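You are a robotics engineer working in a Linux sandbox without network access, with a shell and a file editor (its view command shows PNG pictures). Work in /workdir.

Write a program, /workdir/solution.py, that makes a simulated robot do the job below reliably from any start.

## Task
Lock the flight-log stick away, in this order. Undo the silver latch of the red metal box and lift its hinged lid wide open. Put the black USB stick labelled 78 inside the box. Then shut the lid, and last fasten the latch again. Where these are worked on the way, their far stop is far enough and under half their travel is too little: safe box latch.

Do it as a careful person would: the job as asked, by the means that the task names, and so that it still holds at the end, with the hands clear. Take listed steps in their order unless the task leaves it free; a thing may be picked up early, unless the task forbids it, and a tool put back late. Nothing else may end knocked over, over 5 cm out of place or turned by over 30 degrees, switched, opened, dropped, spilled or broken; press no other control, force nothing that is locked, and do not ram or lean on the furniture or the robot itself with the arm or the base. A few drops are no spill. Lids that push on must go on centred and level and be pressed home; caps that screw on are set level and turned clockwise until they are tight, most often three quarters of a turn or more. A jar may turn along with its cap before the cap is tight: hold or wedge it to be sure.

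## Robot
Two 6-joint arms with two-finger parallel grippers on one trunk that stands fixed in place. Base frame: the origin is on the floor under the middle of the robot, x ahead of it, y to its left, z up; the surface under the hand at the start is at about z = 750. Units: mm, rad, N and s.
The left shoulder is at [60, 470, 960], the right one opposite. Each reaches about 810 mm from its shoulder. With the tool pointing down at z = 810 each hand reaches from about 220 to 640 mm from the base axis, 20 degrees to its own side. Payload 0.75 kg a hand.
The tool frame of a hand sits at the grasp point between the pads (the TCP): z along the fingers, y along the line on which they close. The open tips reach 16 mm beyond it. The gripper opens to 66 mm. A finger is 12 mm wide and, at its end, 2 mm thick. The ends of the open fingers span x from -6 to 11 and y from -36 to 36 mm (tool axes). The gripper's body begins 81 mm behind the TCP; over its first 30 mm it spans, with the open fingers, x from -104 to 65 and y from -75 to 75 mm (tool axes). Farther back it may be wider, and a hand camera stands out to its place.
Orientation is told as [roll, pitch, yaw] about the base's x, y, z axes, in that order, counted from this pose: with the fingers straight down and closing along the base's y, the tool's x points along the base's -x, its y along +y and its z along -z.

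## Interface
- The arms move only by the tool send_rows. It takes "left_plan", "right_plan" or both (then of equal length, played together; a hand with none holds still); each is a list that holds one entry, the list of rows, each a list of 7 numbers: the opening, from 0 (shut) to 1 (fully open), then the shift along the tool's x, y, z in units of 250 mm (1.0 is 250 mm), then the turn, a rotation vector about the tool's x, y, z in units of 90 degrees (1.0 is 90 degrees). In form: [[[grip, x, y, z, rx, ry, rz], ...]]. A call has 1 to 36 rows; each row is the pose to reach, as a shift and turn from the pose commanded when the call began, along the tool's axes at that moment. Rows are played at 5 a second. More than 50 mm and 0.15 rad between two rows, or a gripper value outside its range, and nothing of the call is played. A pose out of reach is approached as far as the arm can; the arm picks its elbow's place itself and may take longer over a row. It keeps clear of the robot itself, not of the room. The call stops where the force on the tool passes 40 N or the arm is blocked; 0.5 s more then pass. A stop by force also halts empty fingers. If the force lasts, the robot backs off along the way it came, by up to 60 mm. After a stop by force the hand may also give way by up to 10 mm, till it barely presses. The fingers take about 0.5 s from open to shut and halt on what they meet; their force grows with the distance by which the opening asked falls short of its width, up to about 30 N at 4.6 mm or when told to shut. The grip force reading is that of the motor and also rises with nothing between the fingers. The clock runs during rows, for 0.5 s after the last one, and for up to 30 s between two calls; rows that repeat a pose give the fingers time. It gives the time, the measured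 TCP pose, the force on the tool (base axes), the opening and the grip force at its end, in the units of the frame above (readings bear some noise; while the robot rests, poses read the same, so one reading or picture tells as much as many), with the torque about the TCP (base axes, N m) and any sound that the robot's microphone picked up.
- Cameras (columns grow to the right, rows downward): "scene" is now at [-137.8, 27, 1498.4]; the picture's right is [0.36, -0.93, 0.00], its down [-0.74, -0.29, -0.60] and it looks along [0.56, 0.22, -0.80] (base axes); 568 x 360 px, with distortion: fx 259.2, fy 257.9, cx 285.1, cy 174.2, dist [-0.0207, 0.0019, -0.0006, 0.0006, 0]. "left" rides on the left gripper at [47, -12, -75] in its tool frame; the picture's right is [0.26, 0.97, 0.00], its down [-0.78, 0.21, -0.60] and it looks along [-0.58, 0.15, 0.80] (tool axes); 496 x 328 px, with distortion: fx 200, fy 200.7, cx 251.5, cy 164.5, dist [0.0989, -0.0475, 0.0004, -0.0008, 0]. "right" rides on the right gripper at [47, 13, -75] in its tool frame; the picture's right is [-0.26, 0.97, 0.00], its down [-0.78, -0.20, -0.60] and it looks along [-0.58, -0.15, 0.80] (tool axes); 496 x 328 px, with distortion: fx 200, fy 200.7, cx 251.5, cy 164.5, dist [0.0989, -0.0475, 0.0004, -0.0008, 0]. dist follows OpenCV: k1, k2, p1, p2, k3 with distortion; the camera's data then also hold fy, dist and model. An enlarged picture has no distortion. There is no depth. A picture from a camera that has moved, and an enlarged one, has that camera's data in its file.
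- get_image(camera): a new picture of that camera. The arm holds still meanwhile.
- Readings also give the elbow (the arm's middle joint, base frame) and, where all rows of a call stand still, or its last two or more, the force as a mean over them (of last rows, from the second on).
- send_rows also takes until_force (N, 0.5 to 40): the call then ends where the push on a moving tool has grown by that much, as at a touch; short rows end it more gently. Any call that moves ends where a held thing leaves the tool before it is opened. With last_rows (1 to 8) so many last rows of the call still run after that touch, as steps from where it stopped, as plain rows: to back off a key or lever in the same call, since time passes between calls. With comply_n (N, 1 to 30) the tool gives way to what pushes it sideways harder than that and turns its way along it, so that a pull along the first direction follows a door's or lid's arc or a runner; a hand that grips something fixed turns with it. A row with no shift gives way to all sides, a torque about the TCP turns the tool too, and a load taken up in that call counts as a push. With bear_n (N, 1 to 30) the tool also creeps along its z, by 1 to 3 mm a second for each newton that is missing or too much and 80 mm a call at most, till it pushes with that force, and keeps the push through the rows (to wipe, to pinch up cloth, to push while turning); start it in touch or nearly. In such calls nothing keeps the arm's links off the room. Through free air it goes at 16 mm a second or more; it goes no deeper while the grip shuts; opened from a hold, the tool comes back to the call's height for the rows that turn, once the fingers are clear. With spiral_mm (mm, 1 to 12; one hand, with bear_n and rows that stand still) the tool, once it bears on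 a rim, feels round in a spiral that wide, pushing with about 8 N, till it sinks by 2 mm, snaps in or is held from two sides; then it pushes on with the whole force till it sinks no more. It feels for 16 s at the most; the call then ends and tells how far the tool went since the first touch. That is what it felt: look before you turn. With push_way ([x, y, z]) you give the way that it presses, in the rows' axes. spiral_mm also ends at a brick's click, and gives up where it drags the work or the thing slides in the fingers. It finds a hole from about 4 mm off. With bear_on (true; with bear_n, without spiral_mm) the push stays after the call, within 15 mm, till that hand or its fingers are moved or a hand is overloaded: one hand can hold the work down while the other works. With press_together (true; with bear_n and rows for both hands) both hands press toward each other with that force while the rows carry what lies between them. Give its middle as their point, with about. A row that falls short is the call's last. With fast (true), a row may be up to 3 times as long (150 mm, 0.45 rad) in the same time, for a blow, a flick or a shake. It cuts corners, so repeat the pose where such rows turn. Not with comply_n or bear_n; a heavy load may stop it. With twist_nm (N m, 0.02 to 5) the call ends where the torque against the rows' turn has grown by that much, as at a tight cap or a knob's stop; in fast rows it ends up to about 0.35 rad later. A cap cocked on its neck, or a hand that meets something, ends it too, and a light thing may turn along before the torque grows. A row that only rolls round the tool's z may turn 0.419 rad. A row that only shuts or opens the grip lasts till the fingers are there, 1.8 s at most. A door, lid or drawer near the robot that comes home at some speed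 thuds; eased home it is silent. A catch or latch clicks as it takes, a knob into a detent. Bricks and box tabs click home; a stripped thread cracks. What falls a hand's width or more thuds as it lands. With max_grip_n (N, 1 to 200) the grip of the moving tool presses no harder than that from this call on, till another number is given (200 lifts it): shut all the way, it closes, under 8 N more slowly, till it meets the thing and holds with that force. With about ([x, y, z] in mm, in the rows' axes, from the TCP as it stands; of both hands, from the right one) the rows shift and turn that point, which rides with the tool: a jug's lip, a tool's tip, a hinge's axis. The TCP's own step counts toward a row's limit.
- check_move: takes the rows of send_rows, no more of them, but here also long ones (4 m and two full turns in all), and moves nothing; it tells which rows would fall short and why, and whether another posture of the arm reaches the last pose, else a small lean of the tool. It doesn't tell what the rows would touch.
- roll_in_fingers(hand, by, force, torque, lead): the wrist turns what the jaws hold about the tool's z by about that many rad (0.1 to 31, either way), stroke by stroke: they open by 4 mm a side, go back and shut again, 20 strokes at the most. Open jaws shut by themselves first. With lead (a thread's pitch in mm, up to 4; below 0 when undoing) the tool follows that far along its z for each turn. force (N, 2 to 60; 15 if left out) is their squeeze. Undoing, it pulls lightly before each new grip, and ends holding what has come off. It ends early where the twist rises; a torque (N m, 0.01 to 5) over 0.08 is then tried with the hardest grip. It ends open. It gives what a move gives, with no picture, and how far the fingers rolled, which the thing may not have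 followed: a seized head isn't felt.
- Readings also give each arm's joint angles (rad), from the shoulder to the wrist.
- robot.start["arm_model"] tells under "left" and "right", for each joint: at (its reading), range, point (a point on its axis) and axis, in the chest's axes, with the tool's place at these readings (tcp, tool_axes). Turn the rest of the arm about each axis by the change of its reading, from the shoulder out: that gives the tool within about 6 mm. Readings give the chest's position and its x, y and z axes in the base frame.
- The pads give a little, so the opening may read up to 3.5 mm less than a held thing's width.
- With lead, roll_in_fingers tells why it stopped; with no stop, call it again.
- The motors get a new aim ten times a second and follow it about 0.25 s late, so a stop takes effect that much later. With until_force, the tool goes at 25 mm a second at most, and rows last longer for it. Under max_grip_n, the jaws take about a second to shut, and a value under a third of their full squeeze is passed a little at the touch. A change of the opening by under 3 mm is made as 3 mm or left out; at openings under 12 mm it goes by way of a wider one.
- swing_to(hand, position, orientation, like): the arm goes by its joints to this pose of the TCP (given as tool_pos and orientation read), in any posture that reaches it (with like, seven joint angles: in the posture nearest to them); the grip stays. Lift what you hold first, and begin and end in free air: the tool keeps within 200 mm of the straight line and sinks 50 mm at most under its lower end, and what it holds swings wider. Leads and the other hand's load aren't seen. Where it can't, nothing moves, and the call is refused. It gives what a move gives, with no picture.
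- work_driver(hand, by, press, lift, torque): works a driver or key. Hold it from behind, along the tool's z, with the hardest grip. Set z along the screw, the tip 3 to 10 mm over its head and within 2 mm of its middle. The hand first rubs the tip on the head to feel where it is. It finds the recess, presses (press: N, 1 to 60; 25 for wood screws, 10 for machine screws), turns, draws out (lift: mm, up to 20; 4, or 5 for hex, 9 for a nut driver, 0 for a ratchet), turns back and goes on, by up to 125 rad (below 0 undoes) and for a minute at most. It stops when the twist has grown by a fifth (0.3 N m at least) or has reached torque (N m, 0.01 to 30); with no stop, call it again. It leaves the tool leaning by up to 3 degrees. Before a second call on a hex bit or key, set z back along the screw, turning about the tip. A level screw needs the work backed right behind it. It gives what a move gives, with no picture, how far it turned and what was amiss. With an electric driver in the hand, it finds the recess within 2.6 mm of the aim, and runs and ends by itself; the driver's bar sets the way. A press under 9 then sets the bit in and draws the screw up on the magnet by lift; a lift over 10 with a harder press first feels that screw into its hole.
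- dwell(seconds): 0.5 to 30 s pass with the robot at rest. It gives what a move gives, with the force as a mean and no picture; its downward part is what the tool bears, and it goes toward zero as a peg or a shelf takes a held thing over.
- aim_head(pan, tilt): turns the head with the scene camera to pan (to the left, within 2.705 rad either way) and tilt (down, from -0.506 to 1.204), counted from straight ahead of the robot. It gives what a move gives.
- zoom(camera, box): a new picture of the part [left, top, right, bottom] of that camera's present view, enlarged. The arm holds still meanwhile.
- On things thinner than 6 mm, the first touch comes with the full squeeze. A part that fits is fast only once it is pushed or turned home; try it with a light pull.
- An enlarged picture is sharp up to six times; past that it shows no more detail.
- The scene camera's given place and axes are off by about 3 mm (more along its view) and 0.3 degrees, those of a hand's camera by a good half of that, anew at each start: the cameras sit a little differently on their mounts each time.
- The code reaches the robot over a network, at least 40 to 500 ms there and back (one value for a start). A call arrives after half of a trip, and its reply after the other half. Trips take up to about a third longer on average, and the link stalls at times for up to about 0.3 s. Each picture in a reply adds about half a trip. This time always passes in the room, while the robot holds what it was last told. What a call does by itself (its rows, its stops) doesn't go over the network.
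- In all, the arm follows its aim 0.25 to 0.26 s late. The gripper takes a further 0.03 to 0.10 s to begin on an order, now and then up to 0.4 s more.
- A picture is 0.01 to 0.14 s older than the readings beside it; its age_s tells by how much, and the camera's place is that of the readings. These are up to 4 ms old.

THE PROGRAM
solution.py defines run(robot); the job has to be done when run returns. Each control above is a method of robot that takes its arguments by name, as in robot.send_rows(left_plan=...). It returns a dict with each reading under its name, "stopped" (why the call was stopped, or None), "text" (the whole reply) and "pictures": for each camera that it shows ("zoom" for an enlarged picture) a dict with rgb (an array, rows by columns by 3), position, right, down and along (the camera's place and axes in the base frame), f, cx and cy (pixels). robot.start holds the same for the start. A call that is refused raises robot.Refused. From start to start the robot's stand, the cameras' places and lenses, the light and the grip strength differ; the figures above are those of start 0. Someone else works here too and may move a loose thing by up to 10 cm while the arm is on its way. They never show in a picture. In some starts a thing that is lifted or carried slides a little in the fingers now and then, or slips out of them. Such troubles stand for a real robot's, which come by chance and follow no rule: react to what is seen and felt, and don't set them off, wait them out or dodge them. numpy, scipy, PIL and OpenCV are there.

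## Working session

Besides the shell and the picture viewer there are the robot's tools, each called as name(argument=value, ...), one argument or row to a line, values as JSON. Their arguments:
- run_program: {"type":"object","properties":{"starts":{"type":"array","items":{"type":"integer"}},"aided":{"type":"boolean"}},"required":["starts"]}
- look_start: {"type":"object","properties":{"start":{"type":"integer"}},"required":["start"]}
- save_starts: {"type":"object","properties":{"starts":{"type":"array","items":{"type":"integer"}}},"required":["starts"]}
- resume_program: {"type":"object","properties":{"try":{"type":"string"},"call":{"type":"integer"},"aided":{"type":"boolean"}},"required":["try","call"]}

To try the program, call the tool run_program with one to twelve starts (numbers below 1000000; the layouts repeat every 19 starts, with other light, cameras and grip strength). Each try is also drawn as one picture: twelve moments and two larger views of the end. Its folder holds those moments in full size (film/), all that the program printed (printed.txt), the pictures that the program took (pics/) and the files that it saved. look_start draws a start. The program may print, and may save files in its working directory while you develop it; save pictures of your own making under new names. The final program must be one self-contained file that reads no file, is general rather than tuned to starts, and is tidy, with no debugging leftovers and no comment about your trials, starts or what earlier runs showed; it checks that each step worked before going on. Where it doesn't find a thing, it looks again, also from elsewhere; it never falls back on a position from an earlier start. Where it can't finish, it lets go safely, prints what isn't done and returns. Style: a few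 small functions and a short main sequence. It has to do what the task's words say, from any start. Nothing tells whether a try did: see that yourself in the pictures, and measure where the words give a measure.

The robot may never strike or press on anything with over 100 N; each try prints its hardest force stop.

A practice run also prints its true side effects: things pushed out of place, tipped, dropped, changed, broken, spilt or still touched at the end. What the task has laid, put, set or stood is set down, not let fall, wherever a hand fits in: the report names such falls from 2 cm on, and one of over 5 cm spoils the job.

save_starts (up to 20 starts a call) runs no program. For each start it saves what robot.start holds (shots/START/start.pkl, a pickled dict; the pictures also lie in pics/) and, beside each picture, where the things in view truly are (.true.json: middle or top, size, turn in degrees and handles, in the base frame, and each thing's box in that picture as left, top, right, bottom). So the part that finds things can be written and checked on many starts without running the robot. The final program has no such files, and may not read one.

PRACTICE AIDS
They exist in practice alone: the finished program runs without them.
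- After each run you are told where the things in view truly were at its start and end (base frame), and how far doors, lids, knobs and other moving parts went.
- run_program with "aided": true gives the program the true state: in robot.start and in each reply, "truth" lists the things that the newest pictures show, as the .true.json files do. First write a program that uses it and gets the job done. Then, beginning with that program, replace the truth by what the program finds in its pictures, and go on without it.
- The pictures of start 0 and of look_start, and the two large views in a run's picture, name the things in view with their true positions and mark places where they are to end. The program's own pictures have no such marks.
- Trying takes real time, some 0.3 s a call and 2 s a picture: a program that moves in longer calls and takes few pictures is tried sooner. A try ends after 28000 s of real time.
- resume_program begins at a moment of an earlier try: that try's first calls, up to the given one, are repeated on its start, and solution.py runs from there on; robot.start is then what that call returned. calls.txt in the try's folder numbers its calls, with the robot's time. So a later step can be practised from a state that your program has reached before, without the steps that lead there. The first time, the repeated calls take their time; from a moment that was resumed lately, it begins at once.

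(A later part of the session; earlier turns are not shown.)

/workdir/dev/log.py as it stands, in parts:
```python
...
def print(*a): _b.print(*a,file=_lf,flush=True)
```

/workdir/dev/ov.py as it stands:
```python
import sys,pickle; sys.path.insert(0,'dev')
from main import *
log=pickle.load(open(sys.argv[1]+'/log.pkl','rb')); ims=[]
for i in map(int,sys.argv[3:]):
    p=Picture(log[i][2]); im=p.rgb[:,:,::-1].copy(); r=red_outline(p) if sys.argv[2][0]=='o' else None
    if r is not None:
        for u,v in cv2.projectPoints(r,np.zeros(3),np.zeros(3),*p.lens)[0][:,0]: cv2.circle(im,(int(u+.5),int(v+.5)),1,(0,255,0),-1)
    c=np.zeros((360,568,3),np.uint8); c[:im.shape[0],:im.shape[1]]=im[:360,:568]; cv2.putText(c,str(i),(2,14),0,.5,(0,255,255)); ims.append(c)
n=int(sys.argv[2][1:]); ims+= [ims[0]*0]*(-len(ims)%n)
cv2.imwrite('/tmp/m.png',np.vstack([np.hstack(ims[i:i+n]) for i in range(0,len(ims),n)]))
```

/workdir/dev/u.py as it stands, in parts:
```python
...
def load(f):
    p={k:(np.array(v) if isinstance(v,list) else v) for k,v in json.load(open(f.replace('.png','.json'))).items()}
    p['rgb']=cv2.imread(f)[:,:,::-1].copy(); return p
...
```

run_program(
  starts=[1,2,6,12,9,10],
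  aided=true,
)

```text
start 1: the program ran to its end; ended at 218 s after 164 calls; force stops 0; side effects: none; picture: runs/010_start1/film.png
truly, at the start (base frame, mm): safe box latch middle [227.0, 130.0, 861.0], turned to 0.0 degrees (shut 0.0, open 90.0); safe box lid middle [318.0, 220.0, 853.0], turned to -0.0 degrees (shut 0.0, open 100.0); usb stick middle [544.0, -105.0, 758.0], turned -4.0 degrees; aisle side propeller middle [551.0, -490.0, 870.0], turned -90.0 degrees; aisle side small motor middle [557.0, -506.0, 857.0], turned to 0.0 degrees (shut 0.0, open 360.0); battery safe box middle [309.0, 220.0, 802.0], turned -90.0 degrees; propeller nut middle [359.0, -3.0, 907.0], turned -90.0 degrees
truly, at the end (base frame, mm): safe box latch middle [229.0, 129.0, 861.0], turned to -0.0 degrees (shut 0.0, open 90.0); safe box lid middle [321.0, 219.0, 853.0], turned to -0.0 degrees (shut 0.0, open 100.0); aisle side propeller middle [551.0, -490.0, 870.0], turned -90.0 degrees; battery safe box middle [312.0, 219.0, 802.0], turned -90.0 degrees; aisle side small motor middle [557.0, -506.0, 857.0], turned to 0.0 degrees (shut 0.0, open 360.0); blue parts tray middle [495.0, 370.0, 759.0], turned -90.0 degrees; microfibre cloth middle [303.0, 648.0, 753.0], its own corners [[189.0, 744.0, 753.0], [204.0, 540.0, 753.0], [410.0, 555.0, 753.0], [394.0, 759.0, 754.0]], 100% lying open
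truly, parts that move: safe box latch turns from 0 (shut) to 90 (open) degrees: 0 at the start, 0 to 90 on the way, -0 at the end; safe box lid turns from 0 (shut) to 100 (open) degrees: -0 at the start, -0 to 100 on the way, -0 at the end; aisle side small motor turns from 0 (shut) to 360 (open) degrees: 0 at the start, 0 to 0 on the way, 0 at the end; aisle side heavy motor turns from 0 (shut) to 360 (open) degrees: -0 at the start, -0 to -0 on the way, -0 at the end; outer heavy motor turns from 0 (shut) to 360 (open) degrees: -0 at the start, -0 to -0 on the way, -0 at the end; outer whip aerial turns from 0 (shut) to 75 (open) degrees: -0 at the start, -0 to -0 on the way, -0 at the end; inner whip aerial turns from 0 (shut) to 75 (open) degrees: -0 at the start, -0 to -0 on the way, -0 at the end; inner heavy motor turns from 0 (shut) to 360 (open) degrees: -0 at the start, -0 to -0 on the way, -0 at the end

start 2: the program ran to its end; ended at 314 s after 246 calls; force stops 4, the hardest at 40 N; side effects: none; picture: runs/010_start2/film.png
truly, at the start (base frame, mm): safe box latch middle [227.0, 80.0, 861.0], turned to 0.0 degrees (shut 0.0, open 90.0); safe box lid middle [318.0, 170.0, 853.0], turned to -0.0 degrees (shut 0.0, open 100.0); usb stick middle [544.0, -155.0, 758.0], turned -4.0 degrees; battery safe box middle [309.0, 170.0, 802.0], turned -90.0 degrees; propeller nut middle [359.0, -53.0, 907.0], turned -90.0 degrees; aisle side propeller middle [551.0, -540.0, 870.0], turned -90.0 degrees; aisle side small motor middle [557.0, -556.0, 857.0], turned to 0.0 degrees (shut 0.0, open 360.0); blue parts tray middle [495.0, 320.0, 759.0], turned -90.0 degrees; yellow parts tray middle [495.0, 180.0, 759.0], turned -90.0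 degrees; aisle side heavy motor middle [359.0, -53.0, 860.0], turned to -0.0 degrees (shut 0.0, open 360.0)
truly, at the end (base frame, mm): safe box latch middle [227.0, 79.0, 861.0], turned to -0.0 degrees (shut 0.0, open 90.0); safe box lid middle [317.0, 169.0, 853.0], turned to -0.0 degrees (shut 0.0, open 100.0); aisle side propeller middle [551.0, -540.0, 870.0], turned -90.0 degrees; aisle side small motor middle [557.0, -556.0, 857.0], turned to 0.0 degrees (shut 0.0, open 360.0); microfibre cloth middle [303.0, 598.0, 753.0], its own corners [[189.0, 694.0, 753.0], [204.0, 490.0, 753.0], [410.0, 505.0, 753.0], [394.0, 709.0, 754.0]], 100% lying open; battery safe box middle [308.0, 169.0, 802.0], turned -90.0 degrees
truly, parts that move: safe box latch turns from 0 (shut) to 90 (open) degrees: 0 at the start, 0 to 90 on the way, -0 at the end; safe box lid turns from 0 (shut) to 100 (open) degrees: -0 at the start, -0 to 100 on the way, -0 at the end; aisle side small motor turns from 0 (shut) to 360 (open) degrees: 0 at the start, 0 to 0 on the way, 0 at the end; aisle side heavy motor turns from 0 (shut) to 360 (open) degrees: -0 at the start, -0 to -0 on the way, -0 at the end; outer heavy motor turns from 0 (shut) to 360 (open) degrees: -0 at the start, -0 to -0 on the way, -0 at the end; outer whip aerial turns from 0 (shut) to 75 (open) degrees: -0 at the start, -0 to -0 on the way, -0 at the end; inner whip aerial turns from 0 (shut) to 75 (open) degrees: -0 at the start, -0 to -0 on the way, -0 at the end; inner heavy motor turns from 0 (shut) to 360 (open) degrees: -0 at the start, -0 to -0 on the way, -0 at the end

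start 6: the program crashed; ended at 302 s after 205 calls; force stops 0; side effects: none; picture: runs/010_start6/film.png
truly, at the start (base frame, mm): safe box latch middle [277.0, 80.0, 861.0], turned to 0.0 degrees (shut 0.0, open 90.0); safe box lid middle [368.0, 170.0, 853.0], turned to -0.0 degrees (shut 0.0, open 100.0); usb stick middle [594.0, -155.0, 758.0], turned -4.0 degrees; battery safe box middle [359.0, 170.0, 802.0], turned -90.0 degrees; propeller nut middle [409.0, -53.0, 907.0], turned -90.0 degrees; aisle side heavy motor middle [409.0, -53.0, 860.0], turned to -0.0 degrees (shut 0.0, open 360.0); aisle side propeller middle [601.0, -540.0, 870.0], turned -90.0 degrees; aisle side small motor middle [607.0, -556.0, 857.0], turned to 0.0 degrees (shut 0.0, open 360.0); yellow parts tray middle [545.0, 180.0, 759.0], turned -90.0 degrees
truly, at the end (base frame, mm): safe box latch middle [274.0, 73.0, 861.0], turned to 90.0 degrees (shut 0.0, open 90.0); safe box lid middle [478.0, 169.0, 938.0], turned to 100.0 degrees (shut 0.0, open 100.0); usb stick middle [311.0, -205.0, 755.0], turned 50.0 degrees; battery safe box top [371.0, 169.0, 753.0], turned -90.0 degrees; aisle side heavy motor middle [409.0, -53.0, 860.0], turned to -0.0 degrees (shut 0.0, open 360.0); microfibre cloth middle [353.0, 598.0, 753.0], its own corners [[239.0, 694.0, 753.0], [254.0, 490.0, 753.0], [460.0, 505.0, 753.0], [444.0, 709.0, 754.0]], 100% lying open; battery safe box middle [361.0, 169.0, 802.0], turned -90.0 degrees
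truly, parts that move: safe box latch turns from 0 (shut) to 90 (open) degrees: 0 at the start, 0 to 90 on the way, 90 at the end; safe box lid turns from 0 (shut) to 100 (open) degrees: -0 at the start, -0 to 100 on the way, 100 at the end; aisle side heavy motor turns from 0 (shut) to 360 (open) degrees: -0 at the start, -0 to -0 on the way, -0 at the end; aisle side small motor turns from 0 (shut) to 360 (open) degrees: 0 at the start, 0 to 0 on the way, 0 at the end; outer heavy motor turns from 0 (shut) to 360 (open) degrees: -0 at the start, -0 to -0 on the way, -0 at the end; outer whip aerial turns from 0 (shut) to 75 (open) degrees: -0 at the start, -0 to -0 on the way, -0 at the end; inner whip aerial turns from 0 (shut) to 75 (open) degrees: -0 at the start, -0 to -0 on the way, -0 at the end; inner heavy motor turns from 0 (shut) to 360 (open) degrees: -0 at the start, -0 to -0 on the way, -0 at the end
Traceback (most recent call last):
  File "solution.py", line 569, in run
    try: (globals().get('_main') or _run)(robot)
         ~~~~~~~~~~~~~~~~~~~~~~~~~~~~~~~~^^^^^^^
  File "solution.py", line 520, in run
    stow_stick(left, right)
    ~~~~~~~~~~^^^^^^^^^^^^^
  File "solution.py", line 512, in stow_stick
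    raise Failed('the stick could not be put into the box')
<run_path>.Failed: the stick could not be put into the box

start 12: the program ran to its end; ended at 260 s after 175 calls; force stops 0; side effects: none; picture: runs/010_start12/film.png
truly, at the start (base frame, mm): safe box latch middle [227.0, 80.0, 861.0], turned to 0.0 degrees (shut 0.0, open 90.0); safe box lid middle [318.0, 170.0, 853.0], turned to -0.0 degrees (shut 0.0, open 100.0); usb stick middle [544.0, -156.0, 758.0], turned -4.0 degrees; propeller nut middle [359.0, -53.0, 907.0], turned -90.0 degrees; aisle side heavy motor middle [359.0, -53.0, 860.0], turned to -0.0 degrees (shut 0.0, open 360.0); battery safe box middle [310.0, 170.0, 802.0], turned -90.0 degrees; frame standoff middle [479.0, 292.0, 755.0], turned -85.0 degrees; frame standoff middle [487.0, 304.0, 755.0], turned -66.0 degrees; blue parts tray middle [495.0, 320.0, 759.0], turned -90.0 degrees; frame standoff middle [481.0, 284.0, 755.0], turned -89.0 degrees; frame standoff middle [509.0, 332.0, 755.0], turned -22.0 degrees; yellow parts tray middle [495.0, 180.0, 759.0], turned -90.0 degrees; outer heavy motor middle [704.0, 337.0, 860.0], turned to -0.0 degrees (shut 0.0, open 360.0); broken propeller middle [569.0, 453.0, 754.0], turned -70.0 degrees; microfibre cloth middle [303.0, 598.0, 753.0], its own corners [[189.0, 694.0, 753.0], [204.0, 490.0, 753.0], [410.0, 505.0, 753.0], [394.0, 709.0, 754.0]], 100% lying open
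truly, at the end (base frame, mm): safe box latch middle [219.0, 79.0, 861.0], turned to -0.0 degrees (shut 0.0, open 90.0); safe box lid middle [308.0, 170.0, 853.0], turned to -0.0 degrees (shut 0.0, open 100.0); aisle side propeller middle [551.0, -540.0, 870.0], turned -90.0 degrees; aisle side small motor middle [557.0, -556.0, 857.0], turned to 0.0 degrees (shut 0.0, open 360.0); microfibre cloth middle [303.0, 598.0, 753.0], its own corners [[189.0, 694.0, 753.0], [204.0, 490.0, 753.0], [410.0, 505.0, 753.0], [394.0, 709.0, 754.0]], 100% lying open; battery safe box middle [299.0, 170.0, 802.0], turned -89.0 degrees
truly, parts that move: safe box latch turns from 0 (shut) to 90 (open) degrees: 0 at the start, 0 to 90 on the way, -0 at the end; safe box lid turns from 0 (shut) to 100 (open) degrees: -0 at the start, -0 to 100 on the way, -0 at the end; aisle side heavy motor turns from 0 (shut) to 360 (open) degrees: -0 at the start, -0 to -0 on the way, -0 at the end; outer heavy motor turns from 0 (shut) to 360 (open) degrees: -0 at the start, -0 to -0 on the way, -0 at the end; aisle side small motor turns from 0 (shut) to 360 (open) degrees: 0 at the start, 0 to 0 on the way, 0 at the end; outer whip aerial turns from 0 (shut) to 75 (open) degrees: -0 at the start, -0 to -0 on the way, -0 at the end; inner whip aerial turns from 0 (shut) to 75 (open) degrees: -0 at the start, -0 to -0 on the way, -0 at the end; inner heavy motor turns from 0 (shut) to 360 (open) degrees: -0 at the start, -0 to -0 on the way, -0 at the end

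start 9: the program ran to its end; ended at 232 s after 156 calls; force stops 0; side effects: none; picture: runs/010_start9/film.png
truly, at the start (base frame, mm): safe box latch middle [227.0, 130.0, 861.0], turned to 0.0 degrees (shut 0.0, open 90.0); safe box lid middle [318.0, 220.0, 853.0], turned to -0.0 degrees (shut 0.0, open 100.0); usb stick middle [544.0, -105.0, 758.0], turned -4.0 degrees; battery safe box middle [309.0, 220.0, 802.0], turned -90.0 degrees; propeller nut middle [359.0, -3.0, 907.0], turned -90.0 degrees; aisle side propeller middle [551.0, -490.0, 870.0], turned -90.0 degrees; aisle side small motor middle [557.0, -506.0, 857.0], turned to 0.0 degrees (shut 0.0, open 360.0); aisle side heavy motor middle [359.0, -3.0, 860.0], turned to -0.0 degrees (shut 0.0, open 360.0); yellow parts tray middle [495.0, 230.0, 759.0], turned -90.0 degrees
truly, at the end (base frame, mm): safe box latch middle [225.0, 132.0, 861.0], turned to -0.0 degrees (shut 0.0, open 90.0); safe box lid middle [317.0, 221.0, 853.0], turned to -0.0 degrees (shut 0.0, open 100.0); aisle side propeller middle [551.0, -490.0, 870.0], turned -90.0 degrees; aisle side small motor middle [557.0, -506.0, 857.0], turned to 0.0 degrees (shut 0.0, open 360.0); battery safe box middle [308.0, 221.0, 802.0], turned -91.0 degrees; microfibre cloth middle [303.0, 648.0, 753.0], its own corners [[189.0, 744.0, 753.0], [204.0, 540.0, 753.0], [410.0, 555.0, 753.0], [394.0, 759.0, 754.0]], 100% lying open; blue parts tray middle [495.0, 370.0, 759.0], turned -90.0 degrees
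truly, parts that move: safe box latch turns from 0 (shut) to 90 (open) degrees: 0 at the start, 0 to 90 on the way, -0 at the end; safe box lid turns from 0 (shut) to 100 (open) degrees: -0 at the start, -0 to 100 on the way, -0 at the end; aisle side small motor turns from 0 (shut) to 360 (open) degrees: 0 at the start, 0 to 0 on the way, 0 at the end; aisle side heavy motor turns from 0 (shut) to 360 (open) degrees: -0 at the start, -0 to -0 on the way, -0 at the end; outer heavy motor turns from 0 (shut) to 360 (open) degrees: -0 at the start, -0 to -0 on the way, -0 at the end; outer whip aerial turns from 0 (shut) to 75 (open) degrees: -0 at the start, -0 to -0 on the way, -0 at the end; inner whip aerial turns from 0 (shut) to 75 (open) degrees: -0 at the start, -0 to -0 on the way, -0 at the end; inner heavy motor turns from 0 (shut) to 360 (open) degrees: -0 at the start, -0 to -0 on the way, -0 at the end

start 10: the program crashed; ended at 145 s after 140 calls; force stops 0; side effects: usb stick was let fall 3 cm into its place; picture: runs/010_start10/film.png
truly, at the start (base frame, mm): safe box latch middle [227.0, 80.0, 861.0], turned to 0.0 degrees (shut 0.0, open 90.0); safe box lid middle [318.0, 170.0, 853.0], turned to -0.0 degrees (shut 0.0, open 100.0); usb stick middle [544.0, -155.0, 758.0], turned -4.0 degrees; battery safe box middle [309.0, 170.0, 802.0], turned -90.0 degrees; propeller nut middle [359.0, -53.0, 907.0], turned -90.0 degrees; aisle side heavy motor middle [359.0, -53.0, 860.0], turned to -0.0 degrees (shut 0.0, open 360.0); aisle side propeller middle [551.0, -540.0, 870.0], turned -90.0 degrees; aisle side small motor middle [557.0, -556.0, 857.0], turned to 0.0 degrees (shut 0.0, open 360.0); yellow parts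 tray middle [495.0, 180.0, 759.0], turned -90.0 degrees; blue parts tray middle [495.0, 320.0, 759.0], turned -90.0 degrees
truly, at the end (base frame, mm): safe box latch middle [220.0, 80.0, 861.0], turned to 90.0 degrees (shut 0.0, open 90.0); safe box lid middle [426.0, 171.0, 938.0], turned to 100.0 degrees (shut 0.0, open 100.0); usb stick middle [202.0, -98.0, 755.0], turned -20.0 degrees; battery safe box top [320.0, 174.0, 753.0], turned -91.0 degrees; propeller nut middle [359.0, -53.0, 907.0], turned -90.0 degrees; aisle side heavy motor middle [359.0, -53.0, 860.0], turned to -0.0 degrees (shut 0.0, open 360.0); battery safe box middle [309.0, 174.0, 802.0], turned -91.0 degrees; yellow parts tray middle [495.0, 180.0, 759.0], turned -90.0 degrees; aisle side propeller middle [551.0, -540.0, 870.0], turned -90.0 degrees; aisle side small motor middle [557.0, -556.0, 857.0], turned to 0.0 degrees (shut 0.0, open 360.0); blue parts tray middle [495.0, 320.0, 759.0], turned -90.0 degrees
truly, parts that move: safe box latch turns from 0 (shut) to 90 (open) degrees: 0 at the start, 0 to 90 on the way, 90 at the end; safe box lid turns from 0 (shut) to 100 (open) degrees: -0 at the start, -0 to 100 on the way, 100 at the end; aisle side heavy motor turns from 0 (shut) to 360 (open) degrees: -0 at the start, -0 to -0 on the way, -0 at the end; aisle side small motor turns from 0 (shut) to 360 (open) degrees: 0 at the start, 0 to 0 on the way, 0 at the end; outer heavy motor turns from 0 (shut) to 360 (open) degrees: -0 at the start, -0 to -0 on the way, -0 at the end; outer whip aerial turns from 0 (shut) to 75 (open) degrees: -0 at the start, -0 to -0 on the way, -0 at the end; inner whip aerial turns from 0 (shut) to 75 (open) degrees: -0 at the start, -0 to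 -0 on the way, -0 at the end; inner heavy motor turns from 0 (shut) to 360 (open) degrees: -0 at the start, -0 to -0 on the way, -0 at the end
Traceback (most recent call last):
  File "solution.py", line 569, in run
    try: (globals().get('_main') or _run)(robot)
         ~~~~~~~~~~~~~~~~~~~~~~~~~~~~~~~~^^^^^^^
  File "solution.py", line 520, in run
    stow_stick(left, right)
    ~~~~~~~~~~^^^^^^^^^^^^^
  File "solution.py", line 494, in stow_stick
    stick = find_stick(left, right, stick)
  File "solution.py", line 487, in find_stick
    raise Failed('the stick was not found')
<run_path>.Failed: the stick was not found
```

```bash
cd /workdir; cat > dev/sl.sh <<'E'
#!/bin/bash
# stick-phase part of a log
awk '/find_label/{f=1} f' runs/$1/log.txt | grep -v '  fit \[' | cut -c1-${3:-125} | head -${2:-80}
E
chmod +x dev/sl.sh; dev/sl.sh 010_start6 75; echo; dev/sl.sh 010_start10 70
```

```text
 54     find_label [ 593.3 -146.3  761.    86.3] (0.6s)
 57     find_box [367.6 173.9 850.    0.3] lid 100.0 (0.1s)
 58 r 89.5 n23 [ 367. -239.  885.] e [ 0.8 -0.2 -3.1] 1.0 F [ 2 -1  5] w 43.9 
 59 r 91.5 n6 [ 485. -193.  854.] e [-1.5 -2.  -4.5] 0.6 F [-13  -4   2] w 43.9 
 60 r 92.7 n1 [ 486. -191.  856.] e [ 0.3  0.6 -2.9] 0.4 F [-3 -1 -5] w 43.9 
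 62     find_label [ 593.6 -141.9  761.    87.8] (0.0s)
 62     true_up [ 1.6 -3.6 -3.9  1.1  0.4 -0.8] (0.0s)
 63 r 95.1 n3 [ 536. -197.  823.] e [0.3 1.8 4.4] 0.5 F [-14  -6   3] w 43.9 
 64 r 96.2 n1 [ 537. -200.  819.] e [ 0.7 -0.4  0.6] 0.7 F [4 2 5] w 43.9 
 66     find_label [ 594.1 -146.8  761.    86.4] (0.0s)
 66     true_up [ 0.1 -2.7 -4.2  0.8 -0.2 -1. ] (0.0s)
 67 r 98.7 n2 [ 574. -197.  791.] e [-0.8 -2.3 -3.2] 0.3 F [-16  -6   4] w 43.9 
 68 r 99.7 n1 [ 577. -195.  793.] e [ 1.8 -0.3 -1. ] 0.3 F [-12  -5   0] w 43.9 
 70     find_label [ 593.6 -147.2  761.    86.4] (0.0s)
 70     true_up [-0.4 -1.7 -3.2  0.3 -0.3 -1.1] (0.0s)
 71 r 102.0 n2 [ 580. -185.  782.] e [-1.   2.5  0.8] 0.2 F [-14  -6   6] w 43.9 
 72 r 103.2 n1 [ 582. -187.  781.] e [ 1.   0.1 -0.3] 0.4 F [-14  -5   6] w 43.9 
 73 r 104.7 n3 [ 586. -180.  767.] e [-0.4 -0.5  0.9] 0.3 F [-16  -8   5] w 43.9 
 74       TRUE usb stick ([604.0, -153.0, 758.0], -29.0, 90)
 74 r 106.7 n3 [ 587. -178.  768.] e [1.  1.3 0.9] 0.3 F [-5 -3  5] w 19.4 
 75       TRUE usb stick ([594.0, -166.0, 773.0], -29.0, 90)
 75 r 108.2 n3 [ 576. -192.  784.] e [-2.9 -2.5 -8.6] 0.9 F [ 16   8 -10] w 19.4 
 76       TRUE usb stick ([597.0, -164.0, 781.0], -29.0, 91)
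 76 r 109.3 n1 [ 579. -190.  790.] e [ 0.2 -0.8 -1.8] 0.2 F [-2 -1 -8] w 19.4 
 76     pick True (0.2s)
 77       TRUE usb stick ([528.0, -199.0, 783.0], -30.0, 91)
 77 r 111.0 n4 [ 511. -224.  793.] e [1.1 0.8 2.8] 0.4 F [13  6 -8] w 19.4 
 78       TRUE usb stick ([351.0, -164.0, 781.0], 50.0, 88)
 78 r 114.8 n15 [ 372. -188.  794.] e [1.9 1.6 2.7] 1.1 F [-14  -7   4] w 19.4 
 79       TRUE usb stick ([293.0, -115.0, 765.0], 51.0, 88)
 79 r 116.5 n4 [ 314. -139.  778.] e [-0.9 -4.3 -3.3] 0.9 F [ 8  6 -6] w 19.4 
 80       TRUE usb stick ([294.0, -110.0, 768.0], 50.0, 89)
 80 r 117.6 n1 [ 316. -133.  781.] e [ 0.6  0.9 -0.8] 0.2 F [-2 -2 -7] w 19.4 
 81       TRUE usb stick ([294.0, -108.0, 756.0], 50.0, 89)
 81 r 119.3 n4 [ 316. -132.  768.] e [0.3 2.3 3.7] 0.5 F [-10  -9   6] w 19.4 
 82       TRUE usb stick ([295.0, -108.0, 755.0], 50.0, 90)
 82 r 121.6 n3 [ 316. -132.  768.] e [ 0.2 -0.2 -0.2] 0.2 F [-2 -2  0] w 36.4 
 83 r 123.1 n3 [ 329. -145.  796.] e [ 0.  -0.1 -3.4] 0.2 F [-4 -1 -8] w 36.4 
 84 r 125.1 n6 [ 327. -147.  941.] e [-1.7 -2.5  1.2] 0.1 F [-2 -1 -8] w 36.4 
 85 r 128.9 n15 [ 271. -451. 1117.] e [-8.5 -0.8 -3. ] 1.4 F [ 1  0 -8] w 36.4 
 87     find_label [ 287.2 -101.3  759.   139.9] (0.4s)
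 90     find_box [367.6 173.9 850.    0.3] lid 100.0 (0.1s)
 91 l 138.3 n22 [296. -72. 927.] e [ 2.9 -0.7 -5.2] 1.2 F [-15  29  -5] w 43.6 
 92 l 139.3 n1 [294. -74. 892.] e [  0.4   3.  -10.8] 1.1 F [ 15 -31   2] w 43.6 
 93 l 140.5 n1 [292. -77. 903.] e [-0.9 -0.8 -0.1] 0.1 F [-1  2 -8] w 43.6 
 95     find_label [284.5 -97.  759.  139.9] (0.0s)
 95     true_up [-5.  10.1 -2.7 -1.5  0.2  1.2] (0.0s)
 96 l 143.0 n3 [296. -93. 845.] e [ 2.9 -3.  10.1] 1.1 F [-12  29   0] w 43.6 
 97 l 144.1 n1 [293. -90. 833.] e [-0.7 -0.4 -1.1] 0.2 F [  5 -11   4] w 43.6 
 99     find_label [284.6 -99.4 759.  139.6] (0.0s)
 99     true_up [-0.8  7.4  0.  -0.3  2.   1.3] (0.0s)
100       TRUE usb stick ([303.0, -159.0, 755.0], 50.0, 90)
100 l 146.5 n2 [292. -97. 799.] e [-1.6 -0.2  2.2] 0.5 F [ 3 -5  6] w 43.6 
101       TRUE usb stick ([311.0, -205.0, 755.0], 50.0, 90)
102     find_label None (0.0s)
103 l 148.9 n2 [293. -88. 821.] e [ -0.    1.9 -13. ] 0.9 F [ 12 -30  -4] w 43.6 
104 l 150.5 n4 [293. -76. 904.] e [-0.2  0.7  0.8] 0.3 F [-1  0 -8] w 43.6 
105 l 151.8 n2 [294. -70. 933.] e [0.4 1.3 0.4] 0.3 F [-2  0 -9] w 43.6 
105     pick False (0.1s)
106 l 156.9 n21 [ 243.  427. 1109.] e [ -7.    7.3 -10.6] 2.5 F [ 2 -2 -9] w 43.6 
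108     find_label [ 304.  -199.2  759.   139.7] (0.4s)
111     find_box [367.6 173.9 850.    0.3] lid 100.0 (0.1s)
112 r 164.4 n14 [ 115. -290.  882.] e [ 8.7 -5.3 -4.2] 1.1 F [ 1 -2  7] w 44.3 
113 r 166.5 n6 [ 225. -236.  853.] e [-0.9  0.9 -3.4] 0.7 F [-10  -4   3] w 44.3 
114 r 167.5 n1 [ 226. -236.  857.] e [0.1 0.6 0.5] 0.6 F [ -4   1 -10] w 44.3 
116     find_label None (0.0s)
117 r 170.7 n6 [ 111. -283.  884.] e [ 4.5  1.4 -2.4] 0.5 F [ 9  7 -4] w 44.3 
117     pick False (0.1s)
118 r 172.2 n3 [ 110. -282.  939.] e [-0.6  1.1 -1.2] 0.2 F [ -1   3 -10] w 44.3 
119 r 175.8 n14 [ 280. -451. 1118.] e [-0.3 -1.4 -2. ] 1.0 F [ -9   0 -10] w 44.3 
121     find_label [ 304.  -199.2  759.   139.5] (0.5s)
124     find_box [367.7 173.9 850.    0.3] lid 100.0 (0.1s)
125 r 183.5 n14 [ 108. -288.  888.] e [ 1.7 -3.5  1.2] 1.7 F [2 0 7] w 44.3 
126 r 185.7 n6 [ 224. -239.  854.] e [-1.8 -2.9 -2.1] 1.0 F [-8 -5  4] w 44.3 
127 r 186.8 n1 [ 226. -236.  856.] e [ 0.   0.6 -0.1] 0.4 F [-10  -6   2] w 44.3 

 48     find_label [ 545.  -144.5  761.    86.4] (0.7s)
 51     find_box [319.8 178.5 850.   -1.1] lid 100.0 (0.1s)
 52 r 64.5 n23 [ 321. -238.  884.] e [ 2.6 -1.1 -4.9] 0.8 F [ 3 -1  4] w 43.9 
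 53 r 66.3 n6 [ 435. -190.  854.] e [-2.8 -0.6 -4.1] 0.6 F [-12  -6   3] w 43.9 
 54 r 67.1 n1 [ 439. -190.  856.] e [ 0.7 -0.6 -2.4] 0.6 F [-4 -2 -4] w 43.9 
 56     find_label [ 547.6 -148.4  761.    86. ] (0.0s)
 56     true_up [ 1.3  2.8 -4.1  0.6  0.5  0.8] (0.0s)
 57 r 68.5 n3 [ 488. -195.  822.] e [0.5 2.  3.3] 0.6 F [-12  -5   5] w 43.9 
 58 r 69.3 n1 [ 489. -199.  818.] e [ 0.7 -2.1 -0.3] 0.3 F [3 2 4] w 43.9 
 60     find_label [ 545.8 -145.3  761.    86.6] (0.0s)
 60     true_up [-0.2  5.1 -4.9 -0.2 -0.2  0.4] (0.0s)
 61 r 70.6 n2 [ 526. -194.  792.] e [-1.1 -0.4 -1.7] 0.1 F [-14  -4   4] w 43.9 
 63     find_label [ 545.3 -145.3  761.    86.5] (0.0s)
 63     true_up [-0.7  6.1 -4.3 -0.7 -0.3  0.2] (0.0s)
 64 r 71.8 n2 [ 532. -186.  782.] e [-0.4 -0.3  0.7] 0.1 F [-12  -6   6] w 43.9 
 65 r 73.2 n4 [ 538. -176.  766.] e [ 0.3  1.6 -0.2] 0.4 F [-12  -7   7] w 43.9 
 66       TRUE usb stick ([556.0, -154.0, 758.0], -31.0, 90)
 66 r 75.4 n3 [ 541. -175.  767.] e [2.7 0.7 1.1] 0.3 F [-8 -4  4] w 19.5 
 67       TRUE usb stick ([543.0, -167.0, 776.0], -30.0, 90)
 67 r 76.5 n3 [ 529. -187.  786.] e [-2.6  0.3 -6.5] 0.8 F [ 14   6 -10] w 19.5 
 68       TRUE usb stick ([544.0, -167.0, 784.0], -31.0, 90)
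 68 r 77.3 n1 [ 529. -187.  793.] e [-1.7 -0.1  0.5] 0.3 F [15  6 -8] w 19.5 
 68     pick True (0.2s)
 69       TRUE usb stick ([475.0, -201.0, 784.0], -30.0, 90)
 69 r 78.7 n4 [ 461. -222.  794.] e [2.  0.9 1. ] 0.5 F [12  5 -9] w 19.5 
 70       TRUE usb stick ([296.0, -168.0, 778.0], 49.0, 83)
 70 r 82.3 n15 [ 319. -182.  793.] e [3.6 1.5 1.3] 1.1 F [-12  -7   4] w 19.3 
 71       TRUE usb stick ([290.0, -171.0, 777.0], 50.0, 84)
 71 r 83.1 n1 [ 313. -184.  791.] e [-2.  -1.1 -0.3] 0.8 F [3 3 3] w 19.3 
 72       TRUE usb stick ([239.0, -118.0, 768.0], 49.0, 84)
 72 r 84.4 n4 [ 262. -131.  782.] e [ 1.5 -2.6  0.5] 0.3 F [5 3 5] w 19.3 
 73       TRUE usb stick ([237.0, -114.0, 755.0], 50.0, 90)
 73 r 85.8 n4 [ 261. -127.  767.] e [0.3 1.1 2.4] 0.2 F [ -7 -11  10] w 19.5 
 74 r 87.6 n3 [ 261. -126.  767.] e [0.  0.7 0.4] 0.2 F [ 5  4 -2] w 36.4 
 75 r 88.8 n3 [ 273. -139.  795.] e [-0.6  0.2 -4.3] 0.7 F [-4 -1 -7] w 36.4 
 76 r 90.6 n6 [ 272. -143.  939.] e [-1.4 -4.3 -1. ] 0.1 F [-2 -1 -8] w 36.4 
 77 r 94.2 n15 [ 270. -450. 1119.] e [-9.8  0.1 -1.3] 1.4 F [ 1  1 -9] w 36.4 
 79     find_label [ 232.5 -105.7  759.   139.7] (0.5s)
 82     find_box [319.8 178.6 850.   -1. ] lid 100.0 (0.1s)
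 83 l 101.2 n22 [240. -74. 923.] e [ 1.8  1.3 -9.7] 1.2 F [-8 25 -5] w 43.9 
 84 l 102.0 n1 [238. -81. 904.] e [-0.3  0.2  0.6] 0.5 F [ 3 -3  6] w 43.9 
 86     find_label [ 233.9 -106.8  759.   139.1] (0.0s)
 86     true_up [-1.3 11.5 -3.5  1.6 -1.8  0.4] (0.0s)
 87 l 103.4 n3 [238. -95. 835.] e [-0.6 -0.9  0.1] 0.3 F [-9 25  1] w 43.9 
 89     find_label [ 231.9 -105.   759.   139.9] (0.0s)
 89     true_up [-0.6 10.4 -2.9  2.  -1.6  0.3] (0.0s)
 90 l 104.6 n2 [ 240. -100.  796.] e [ 1.5  1.3 -0.7] 0.3 F [2 1 5] w 43.9 
 92     find_label [ 232.  -105.4  759.   139.7] (0.0s)
 92     true_up [-0.3 10.3 -2.3  2.2 -1.5  0.2] (0.0s)
 93 l 105.8 n2 [ 238. -106.  783.] e [-0.5 -1.1  1.4] 0.6 F [-8 24  4] w 43.9 
 94 l 107.2 n4 [ 239. -110.  771.] e [ 0.3 -2.   7.3] 0.4 F [-10  31  12] w 44.5 
 95       TRUE usb stick ([238.0, -115.0, 755.0], 49.0, 90)
 95 l 109.6 n3 [ 241. -112.  769.] e [ 2.1 -2.2 -1.6] 0.6 F [0 5 8] w 20.2 
 96       TRUE usb stick ([232.0, -96.0, 759.0], 49.0, 92)
 96 l 110.8 n3 [235. -94. 773.] e [ -3.8   9.8 -20.6] 2.6 F [  6 -16  -8] w 20.1 
 96     pick True (0.1s)
 97       TRUE usb stick ([202.0, -98.0, 755.0], -20.0, 90)
 97 l 113.0 n6 [237. -84. 847.] e [ -0.9  -4.5 -30. ] 0.2 F [-1  3 -1] w 0.0 stopped in row 5 (left hand): the held thing lef
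 98 l 114.5 n3 [237. -85. 847.] e [ 0.5 -1.   0. ] 0.3 F [  5 -14   2] w 36.0 
 99 l 115.7 n3 [234. -76. 864.] e [ -3.8   4.1 -20.6] 2.3 F [-1  1 -9] w 36.0 
100 l 117.1 n4 [234. -74. 939.] e [ 0.2  2.2 -0.7] 0.1 F [ 0  0 -8] w 36.0 
101 l 122.1 n22 [ 243.  426. 1114.] e [-7.2  6.1 -5.9] 2.1 F [ 2 -2 -8] w 36.0 
103     find_label None (0.5s)
104     find_label None (0.4s)
105     find_label None (0.5s)
106     find_label None (0.4s)
107     find_label None (0.5s)
108     find_label None (0.4s)
109     find_label None (0.5s)
110 r 129.2 n13 [ 302. -204.  926.] e [ 2.1 -4.4 -4.5] 1.2 F [ -8 -10  -2] w 66.0 
```

```bash
cd /workdir; python3 - <<'E'
import pickle
for r,a,b in (('010_start10',100,141),('010_start6',106,118)):
    log=pickle.load(open(f'runs/{r}/log.pkl','rb'))
    print([(i,n[:3],k.get('camera')) for i,(n,k,_) in enumerate(log) if a<=i<=b and n!='send_rows'])
E
python3 dev/ov.py runs/010_start10 p3 102 103 111 112 126 127; cp /tmp/m.png /tmp/m1.png;  python3 dev/ov.py runs/010_start6 p3 108 115 116 
```

```text
[(102, 'get', 'scene'), (103, 'zoo', 'scene'), (104, 'zoo', 'scene'), (105, 'zoo', 'scene'), (106, 'zoo', 'scene'), (107, 'zoo', 'scene'), (108, 'zoo', 'scene'), (109, 'zoo', 'scene'), (111, 'get', 'right'), (112, 'zoo', 'right'), (113, 'get', 'right'), (114, 'zoo', 'right'), (115, 'get', 'right'), (116, 'zoo', 'right'), (117, 'get', 'right'), (118, 'zoo', 'right'), (119, 'get', 'right'), (120, 'zoo', 'right'), (121, 'get', 'right'), (122, 'zoo', 'right'), (123, 'get', 'right'), (124, 'zoo', 'right'), (127, 'get', 'left'), (128, 'zoo', 'left'), (129, 'get', 'left'), (130, 'zoo', 'left'), (131, 'get', 'left'), (132, 'zoo', 'left'), (133, 'get', 'left'), (134, 'zoo', 'left'), (135, 'get', 'left'), (136, 'zoo', 'left'), (137, 'get', 'left'), (138, 'zoo',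 'left'), (139, 'get', 'left'), (140, 'zoo', 'left')]
[(107, 'get', 'scene'), (108, 'zoo', 'scene'), (109, 'aim', None), (110, 'get', 'scene'), (111, 'zoo', 'scene'), (115, 'get', 'right'), (116, 'zoo', 'right')]Traceback (most recent call last):
  File "/workdir/dev/ov.py", line 5, in <module>
    p=Picture(log[i][2]); im=p.rgb[:,:,::-1].copy(); r=red_outline(p) if sys.argv[2][0]=='o' else None
  File "/workdir/dev/main.py", line 82, in __init__
    data, = reply['pictures'].values()
    ^^^^^
ValueError: not enough values to unpack (expected 1, got 0)
```

```bash
cd /workdir; python3 dev/ov.py runs/010_start10 p3 102 103 111 127 92; cp /tmp/m.png /tmp/m1.png;  python3 dev/ov.py runs/010_start6 p3 108 115 116; python3 -c "
import cv2,numpy as np
cv2.imwrite('/tmp/m.png',np.vstack([cv2.imread('/tmp/m1.png'),cv2.imread('/tmp/m.png')]))"
```

```text
(no output)
```

View /tmp/m.png

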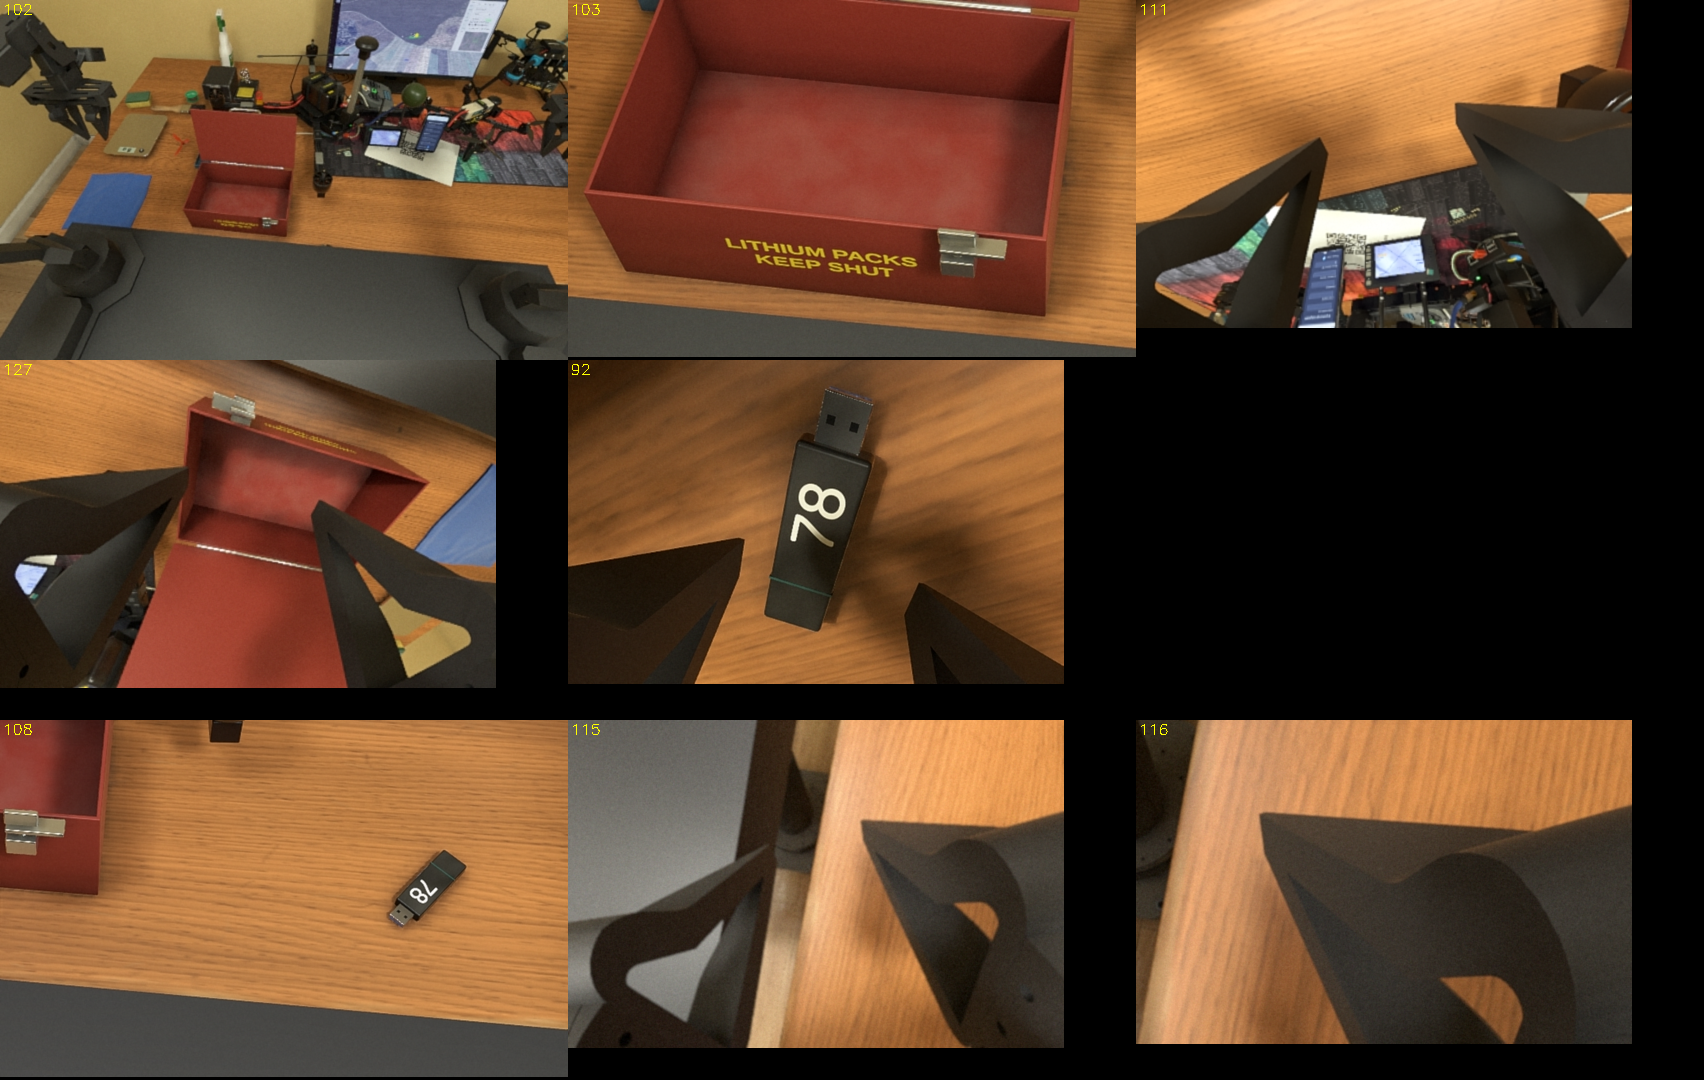

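```bash
cd /workdir
cat dev/clear.py; cat dev/c6.py; cat dev/kin.py; python3 -c "
import pickle
s=pickle.load(open('shots/0/start.pkl','rb')); print(s['arm_model']['right'])"
```

```text
import sys; sys.path.insert(0,'dev')
from vis import *
from scipy.spatial import cKDTree
DOWN = pose(rotvec=(0, np.pi, 0))
def shift(x=0,y=0,z=0): return pose((x,y,z))
def turn(x=0,y=0,z=0): return pose(rotvec=np.radians((x,y,z)))
def blk(a,b,s=8):
    g=np.stack(np.meshgrid(*[np.linspace(p,q,max(2,int(abs(q-p)/s)+1)) for p,q in zip(a,b)],indexing='ij'),-1)
    m=np.ones(g.shape[:3],bool); m[1:-1,1:-1,1:-1]=False; return g[m]
def cap(a,b,r,s=6):
    a,b=np.array(a,float),np.array(b,float); n=int(np.linalg.norm(b-a)/s)+2
    k=np.arange(40); z=1-2*(k+.5)/40; S=np.c_[np.sqrt(1-z*z)*np.cos(k*2.4),np.sqrt(1-z*z)*np.sin(k*2.4),z]*r
    return (np.linspace(a,b,n)[:,None]+S).reshape(-1,3)
OB={'fc':blk((630,-150,800),(700,-70,930),5),'fc2':blk((620,-190,880),(660,-140,912),5),'loop':cap((646,-140,823),(635,-175,850),4),'ant':cap((640,-130,810),(649,-169,784),4),
'stalk':cap((628,-187,892),(538,-255,1077),4),'ball':cap((538,-255,1077),(538,-255,1078),29),'mast':cap((637,-132,927),(610,-150,1200),10),
'arm':cap((409,-53,830),(650,-35,835),22),'motor':np.r_[cap((409,-53,850),(409,-53,855),36),cap((409,-53,860),(409,-53,908),6)],'leg':cap((440,-53,755),(440,-53,820),14),
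'recv':blk((668,-345,753),(715,-210,835),5),'aer':cap((690,-238,840),(715,-242,930),5),'phone':blk((650,-465,753),(710,-388,903),5),'prop':blk((526,-615,860),(676,-465,880),5)}
TREES={k:cKDTree(v) for k,v in OB.items()}
def hand(w=40):
    P=[blk((-30,-75,-110),(30,75,-81)),blk((-104,-22,-135),(-30,22,-86)),blk((35,0,-98),(65,28,-66)),blk((-28,-28,-228),(28,28,-110))]
    for z in np.linspace(16,-81,14):
        t=min(1,(16-z)/55)
        for s in(-1,1): P.append(blk((-6-14*t,s*w/2,z),(6+14*t,s*(w/2+2+33*t),z+.1)))
    return np.vstack(P)
H=hand()
def arm(T,sh):
    w=apply(T,(0,0,-200)); d=w-sh; D=np.linalg.norm(d)
    if D>606: return D,np.array([w])
    u=d/D; up=np.array([0,0,1.])-u*u[2]; up/=np.linalg.norm(up); a=(306**2-300**2+D*D)/(2*D); e=sh+u*a+up*np.sqrt(306**2-a*a)
    return D,cap(w+(e-w)*.12,e,38,20)
def clear(T,sh=np.array([60,-470,960.])):
    D,F=arm(T,sh); P=np.vstack([apply(T,H),F])
    c={k:t.query(P,distance_upper_bound=60)[0].min() for k,t in TREES.items()}
    k=min(c,key=c.get); body=apply(T,H[H[:,2]<-40])[:,2].min()-753
    return round(min(60,c[k])),k,round(D),round(body)
if __name__=='__main__':
    S=shift(594,-155,758)@turn(z=-4)
    for off in (0,-15):
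      for yaw in (0,-15):
        for bx in (0,10,20):
            print(off,yaw,bx,[ (ay,)+clear(S@shift(y=off)@turn(z=yaw)@turn(y=-bx)@turn(x=ay)@turn(z=90)@DOWN@shift(z=-13)) for ay in (20,30,40,45)])
import sys; sys.path.insert(0,'dev')
from clear import *
import clear as C
def grasp(S,off,yaw,bx,ay,roll):
    G=S@shift(y=off)@turn(z=yaw)@turn(y=-bx)@turn(x=ay)@turn(z=roll)@DOWN@shift(z=-13)
    return shift(z=753-apply(G,H[H[:,2]>15])[:,2].min())@G
def cl(T):
    P=apply(T,H); c={k:t.query(P,distance_upper_bound=60)[0] for k,t in TREES.items()}
    k=min(c,key=lambda k:c[k].min()); h=H[c[k].argmin()]
    part='cube' if h[0]>34 else 'hous' if h[0]<-31 else 'rail' if -111<h[2]<-80 else 'fing' if h[2]>-81 else 'body'
    return '%2d %-5s %s m%2d'%(min(60,c[k].min()),k,part,P[H[:,2]<-40,2].min()-753)
if __name__=='__main__':
  S=shift(594,-155,754)@turn(z=-4)
  for roll in (-90,90):
    for yaw in (0,-15,-30,-45):
        for bx in (0,5):
            print(roll,yaw,bx,[cl(grasp(S,-18,yaw,bx,ay,roll)) for ay in ((32,36,40) if roll<0 else (38,42,46))])
import numpy as np
from scipy.spatial.transform import Rotation as Rot
J6=[0,1,3,4,5,6]
def fk(m,q,chest=np.array([0,0,960.])):
    R=np.eye(3); t=np.zeros(3); ax=[];pt=[]
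    for j in J6:
        a=np.array(m['axis'][j]); p=np.array(m['point'][j])
        ax.append(R@a); pt.append(R@p+t)
        S=Rot.from_rotvec(a*(q[j]-m['at'][j])).as_matrix()
        t=R@(p-S@p)+t; R=R@S
    tcp=R@m['tcp']+t; Rt=R@np.array(m['tool_axes']).T
    Jm=np.array([np.r_[np.cross(a,tcp-p),a] for a,p in zip(ax,pt)]).T
    return tcp+chest,Rt,Jm
{'at': [0.00122, -0.33615, 0.0, 1.58458, 0.00105, 1.90066, 0.00209], 'range': [[-3.05433, 3.05433], [-1.81514, 1.22173], [0.0, 0.0], [0.03491, 3.10669], [-3.05433, 3.05433], [-1.8326, 2.19911], [-3.05433, 3.05433]], 'point': [[60.0, -470.0, -48.1], [60.0, -470.0, 0.0], [60.0, -470.0, 0.0], [17.3, -470.1, 302.9], [207.0, -469.8, 366.2], [301.8, -469.7, 397.9], [301.0, -469.6, 293.1]], 'axis': [[0.0, 0.0, 1.0], [-0.0013, 1.0, 0.0], [0.0, 0.0, 0.0], [-0.0013, 1.0, 0.0], [0.9485, 0.0012, 0.3167], [-0.0016, 1.0, 0.001], [-0.0076, 0.001, -1.0]], 'slides': [False, False, False, False, False, False, False], 'tcp': [300.4, -469.5, 198.1], 'tool_axes': [[-1.0, 0.0013, 0.0068], [0.0013, 1.0, 0.001], [-0.0068, 0.001, -1.0]]}
```

```bash
cd /workdir; grep -n -B3 -A3 'stopped' runs/010_start2/log.txt | grep -v '  fit \[' | cut -c1-190 | head -70; grep -h 'battery' runs/010_start12/log.txt
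```

```text
95- 84 r 105.4 n2 [ 566. -130.  793.] e [-2.   0.2 -1.2] 0.3 F [-17  -9   4] w 44.0 
96- 86     find_label [585.5 -81.4 761.   87.3] (0.0s)
97- 86     true_up [ 0.9  7.7 -4.  -1.   0.2  2.9] (0.0s)
98: 87 r 107.2 n2 [ 571. -123.  782.] e [-2.1 -0.6  0.6] 0.8 F [13  6 -3] w 44.0 stopped in row 2 (right hand): the force on the tool passed its limit at 40 N (the readings are from after th
99: 88 r 108.6 n4 [ 574. -120.  776.] e [-4.9 -5.5 10.1] 0.9 F [14  7 -5] w 44.0 stopped in row 4 (right hand): the force on the tool passed its limit at 40 N (the readings are from after th
100- 89 r 111.1 n3 [ 573. -121.  776.] e [-0.6 -0.8 -0.2] 0.4 F [10  6 -5] w 0.0 
101- 90 r 112.5 n3 [ 573. -121.  776.] e [-0.3 -0.3 -0.6] 0.4 F [ 4  3 -5] w 43.8 
102- 91 r 113.4 n1 [ 568. -134.  797.] e [-0.1 -3.7  3. ] 0.2 F [16 10 -8] w 43.8 
--
127-116 r 142.4 n1 [ 574. -121.  778.] e [-0.1  1.1 -2.6] 0.1 F [15  8 -6] w 43.8 
128-117 r 143.2 n1 [ 573. -122.  777.] e [-1.1  0.5 -3.6] 0.2 F [ 16  12 -10] w 43.8 
129-118 r 144.1 n1 [ 572. -122.  777.] e [-2.6  0.1 -3.6] 0.6 F [ 14  10 -11] w 43.8 
130:119 r 145.5 n3 [ 579. -117.  778.] e [-0.9 -2.5 12.1] 0.6 F [13  6 -3] w 43.8 stopped in row 3 (right hand): the force on the tool passed its limit at 40 N (the readings are from after t
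131-120 r 147.9 n3 [ 578. -118.  778.] e [-0.6 -0.7 -0.5] 0.4 F [11  4 -3] w 0.0 
132-121 r 149.5 n3 [ 578. -118.  778.] e [-0.1 -0.1 -0.1] 0.2 F [ 8  3 -4] w 44.0 
133-122 r 150.4 n1 [ 570. -133.  796.] e [ 1.4 -2.6  2.3] 0.6 F [17  9 -8] w 44.0 
--
189-170     true_up [-5.   0.8 -1.2  0.1 -4.8 -4.4] (0.0s)
190-171 l 211.2 n2 [ 240. -113.  784.] e [ 0.5 -1.3  2.3] 0.6 F [-4 10  4] w 43.8 
191-172 l 212.0 n1 [ 240. -112.  781.] e [-0.2 -0.1 -0.4] 0.1 F [-5 14  3] w 43.8 
192:173 l 213.4 n3 [ 241. -115.  772.] e [0.6 0.1 8.2] 0.5 F [-4 13  0] w 43.8 stopped in row 3 (left hand): the force on the tool passed its limit at 40 N (the readings are from after the 
193-174       TRUE usb stick ([239.0, -121.0, 757.0], 52.0, 90)
194-174 l 215.4 n3 [ 241. -115.  773.] e [ 0.6 -0.3  0.8] 0.3 F [  7 -18   1] w 20.4 
195-175       TRUE usb stick ([236.0, -112.0, 772.0], 51.0, 90)
  1       TRUE battery safe box ([310.0, 170.0, 802.0], -90.0, 0)
 18       TRUE battery safe box ([309.0, 169.0, 802.0], -90.0, 0)
 39       TRUE battery safe box ([307.0, 169.0, 802.0], -90.0, 0)
 40       TRUE battery safe box ([306.0, 169.0, 802.0], -90.0, 0)
 43       TRUE battery safe box ([307.0, 169.0, 802.0], -90.0, 0)
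 44       TRUE battery safe box ([308.0, 169.0, 802.0], -90.0, 0)
113       TRUE battery safe box ([307.0, 169.0, 802.0], -90.0, 0)
133       TRUE battery safe box ([306.0, 171.0, 802.0], -90.0, 0)
134       TRUE battery safe box ([303.0, 172.0, 802.0], -90.0, 0)
135       TRUE battery safe box ([300.0, 171.0, 802.0], -89.0, 0)
162       TRUE battery safe box ([299.0, 171.0, 802.0], -89.0, 0)
163       TRUE battery safe box ([299.0, 170.0, 802.0], -89.0, 0)
```

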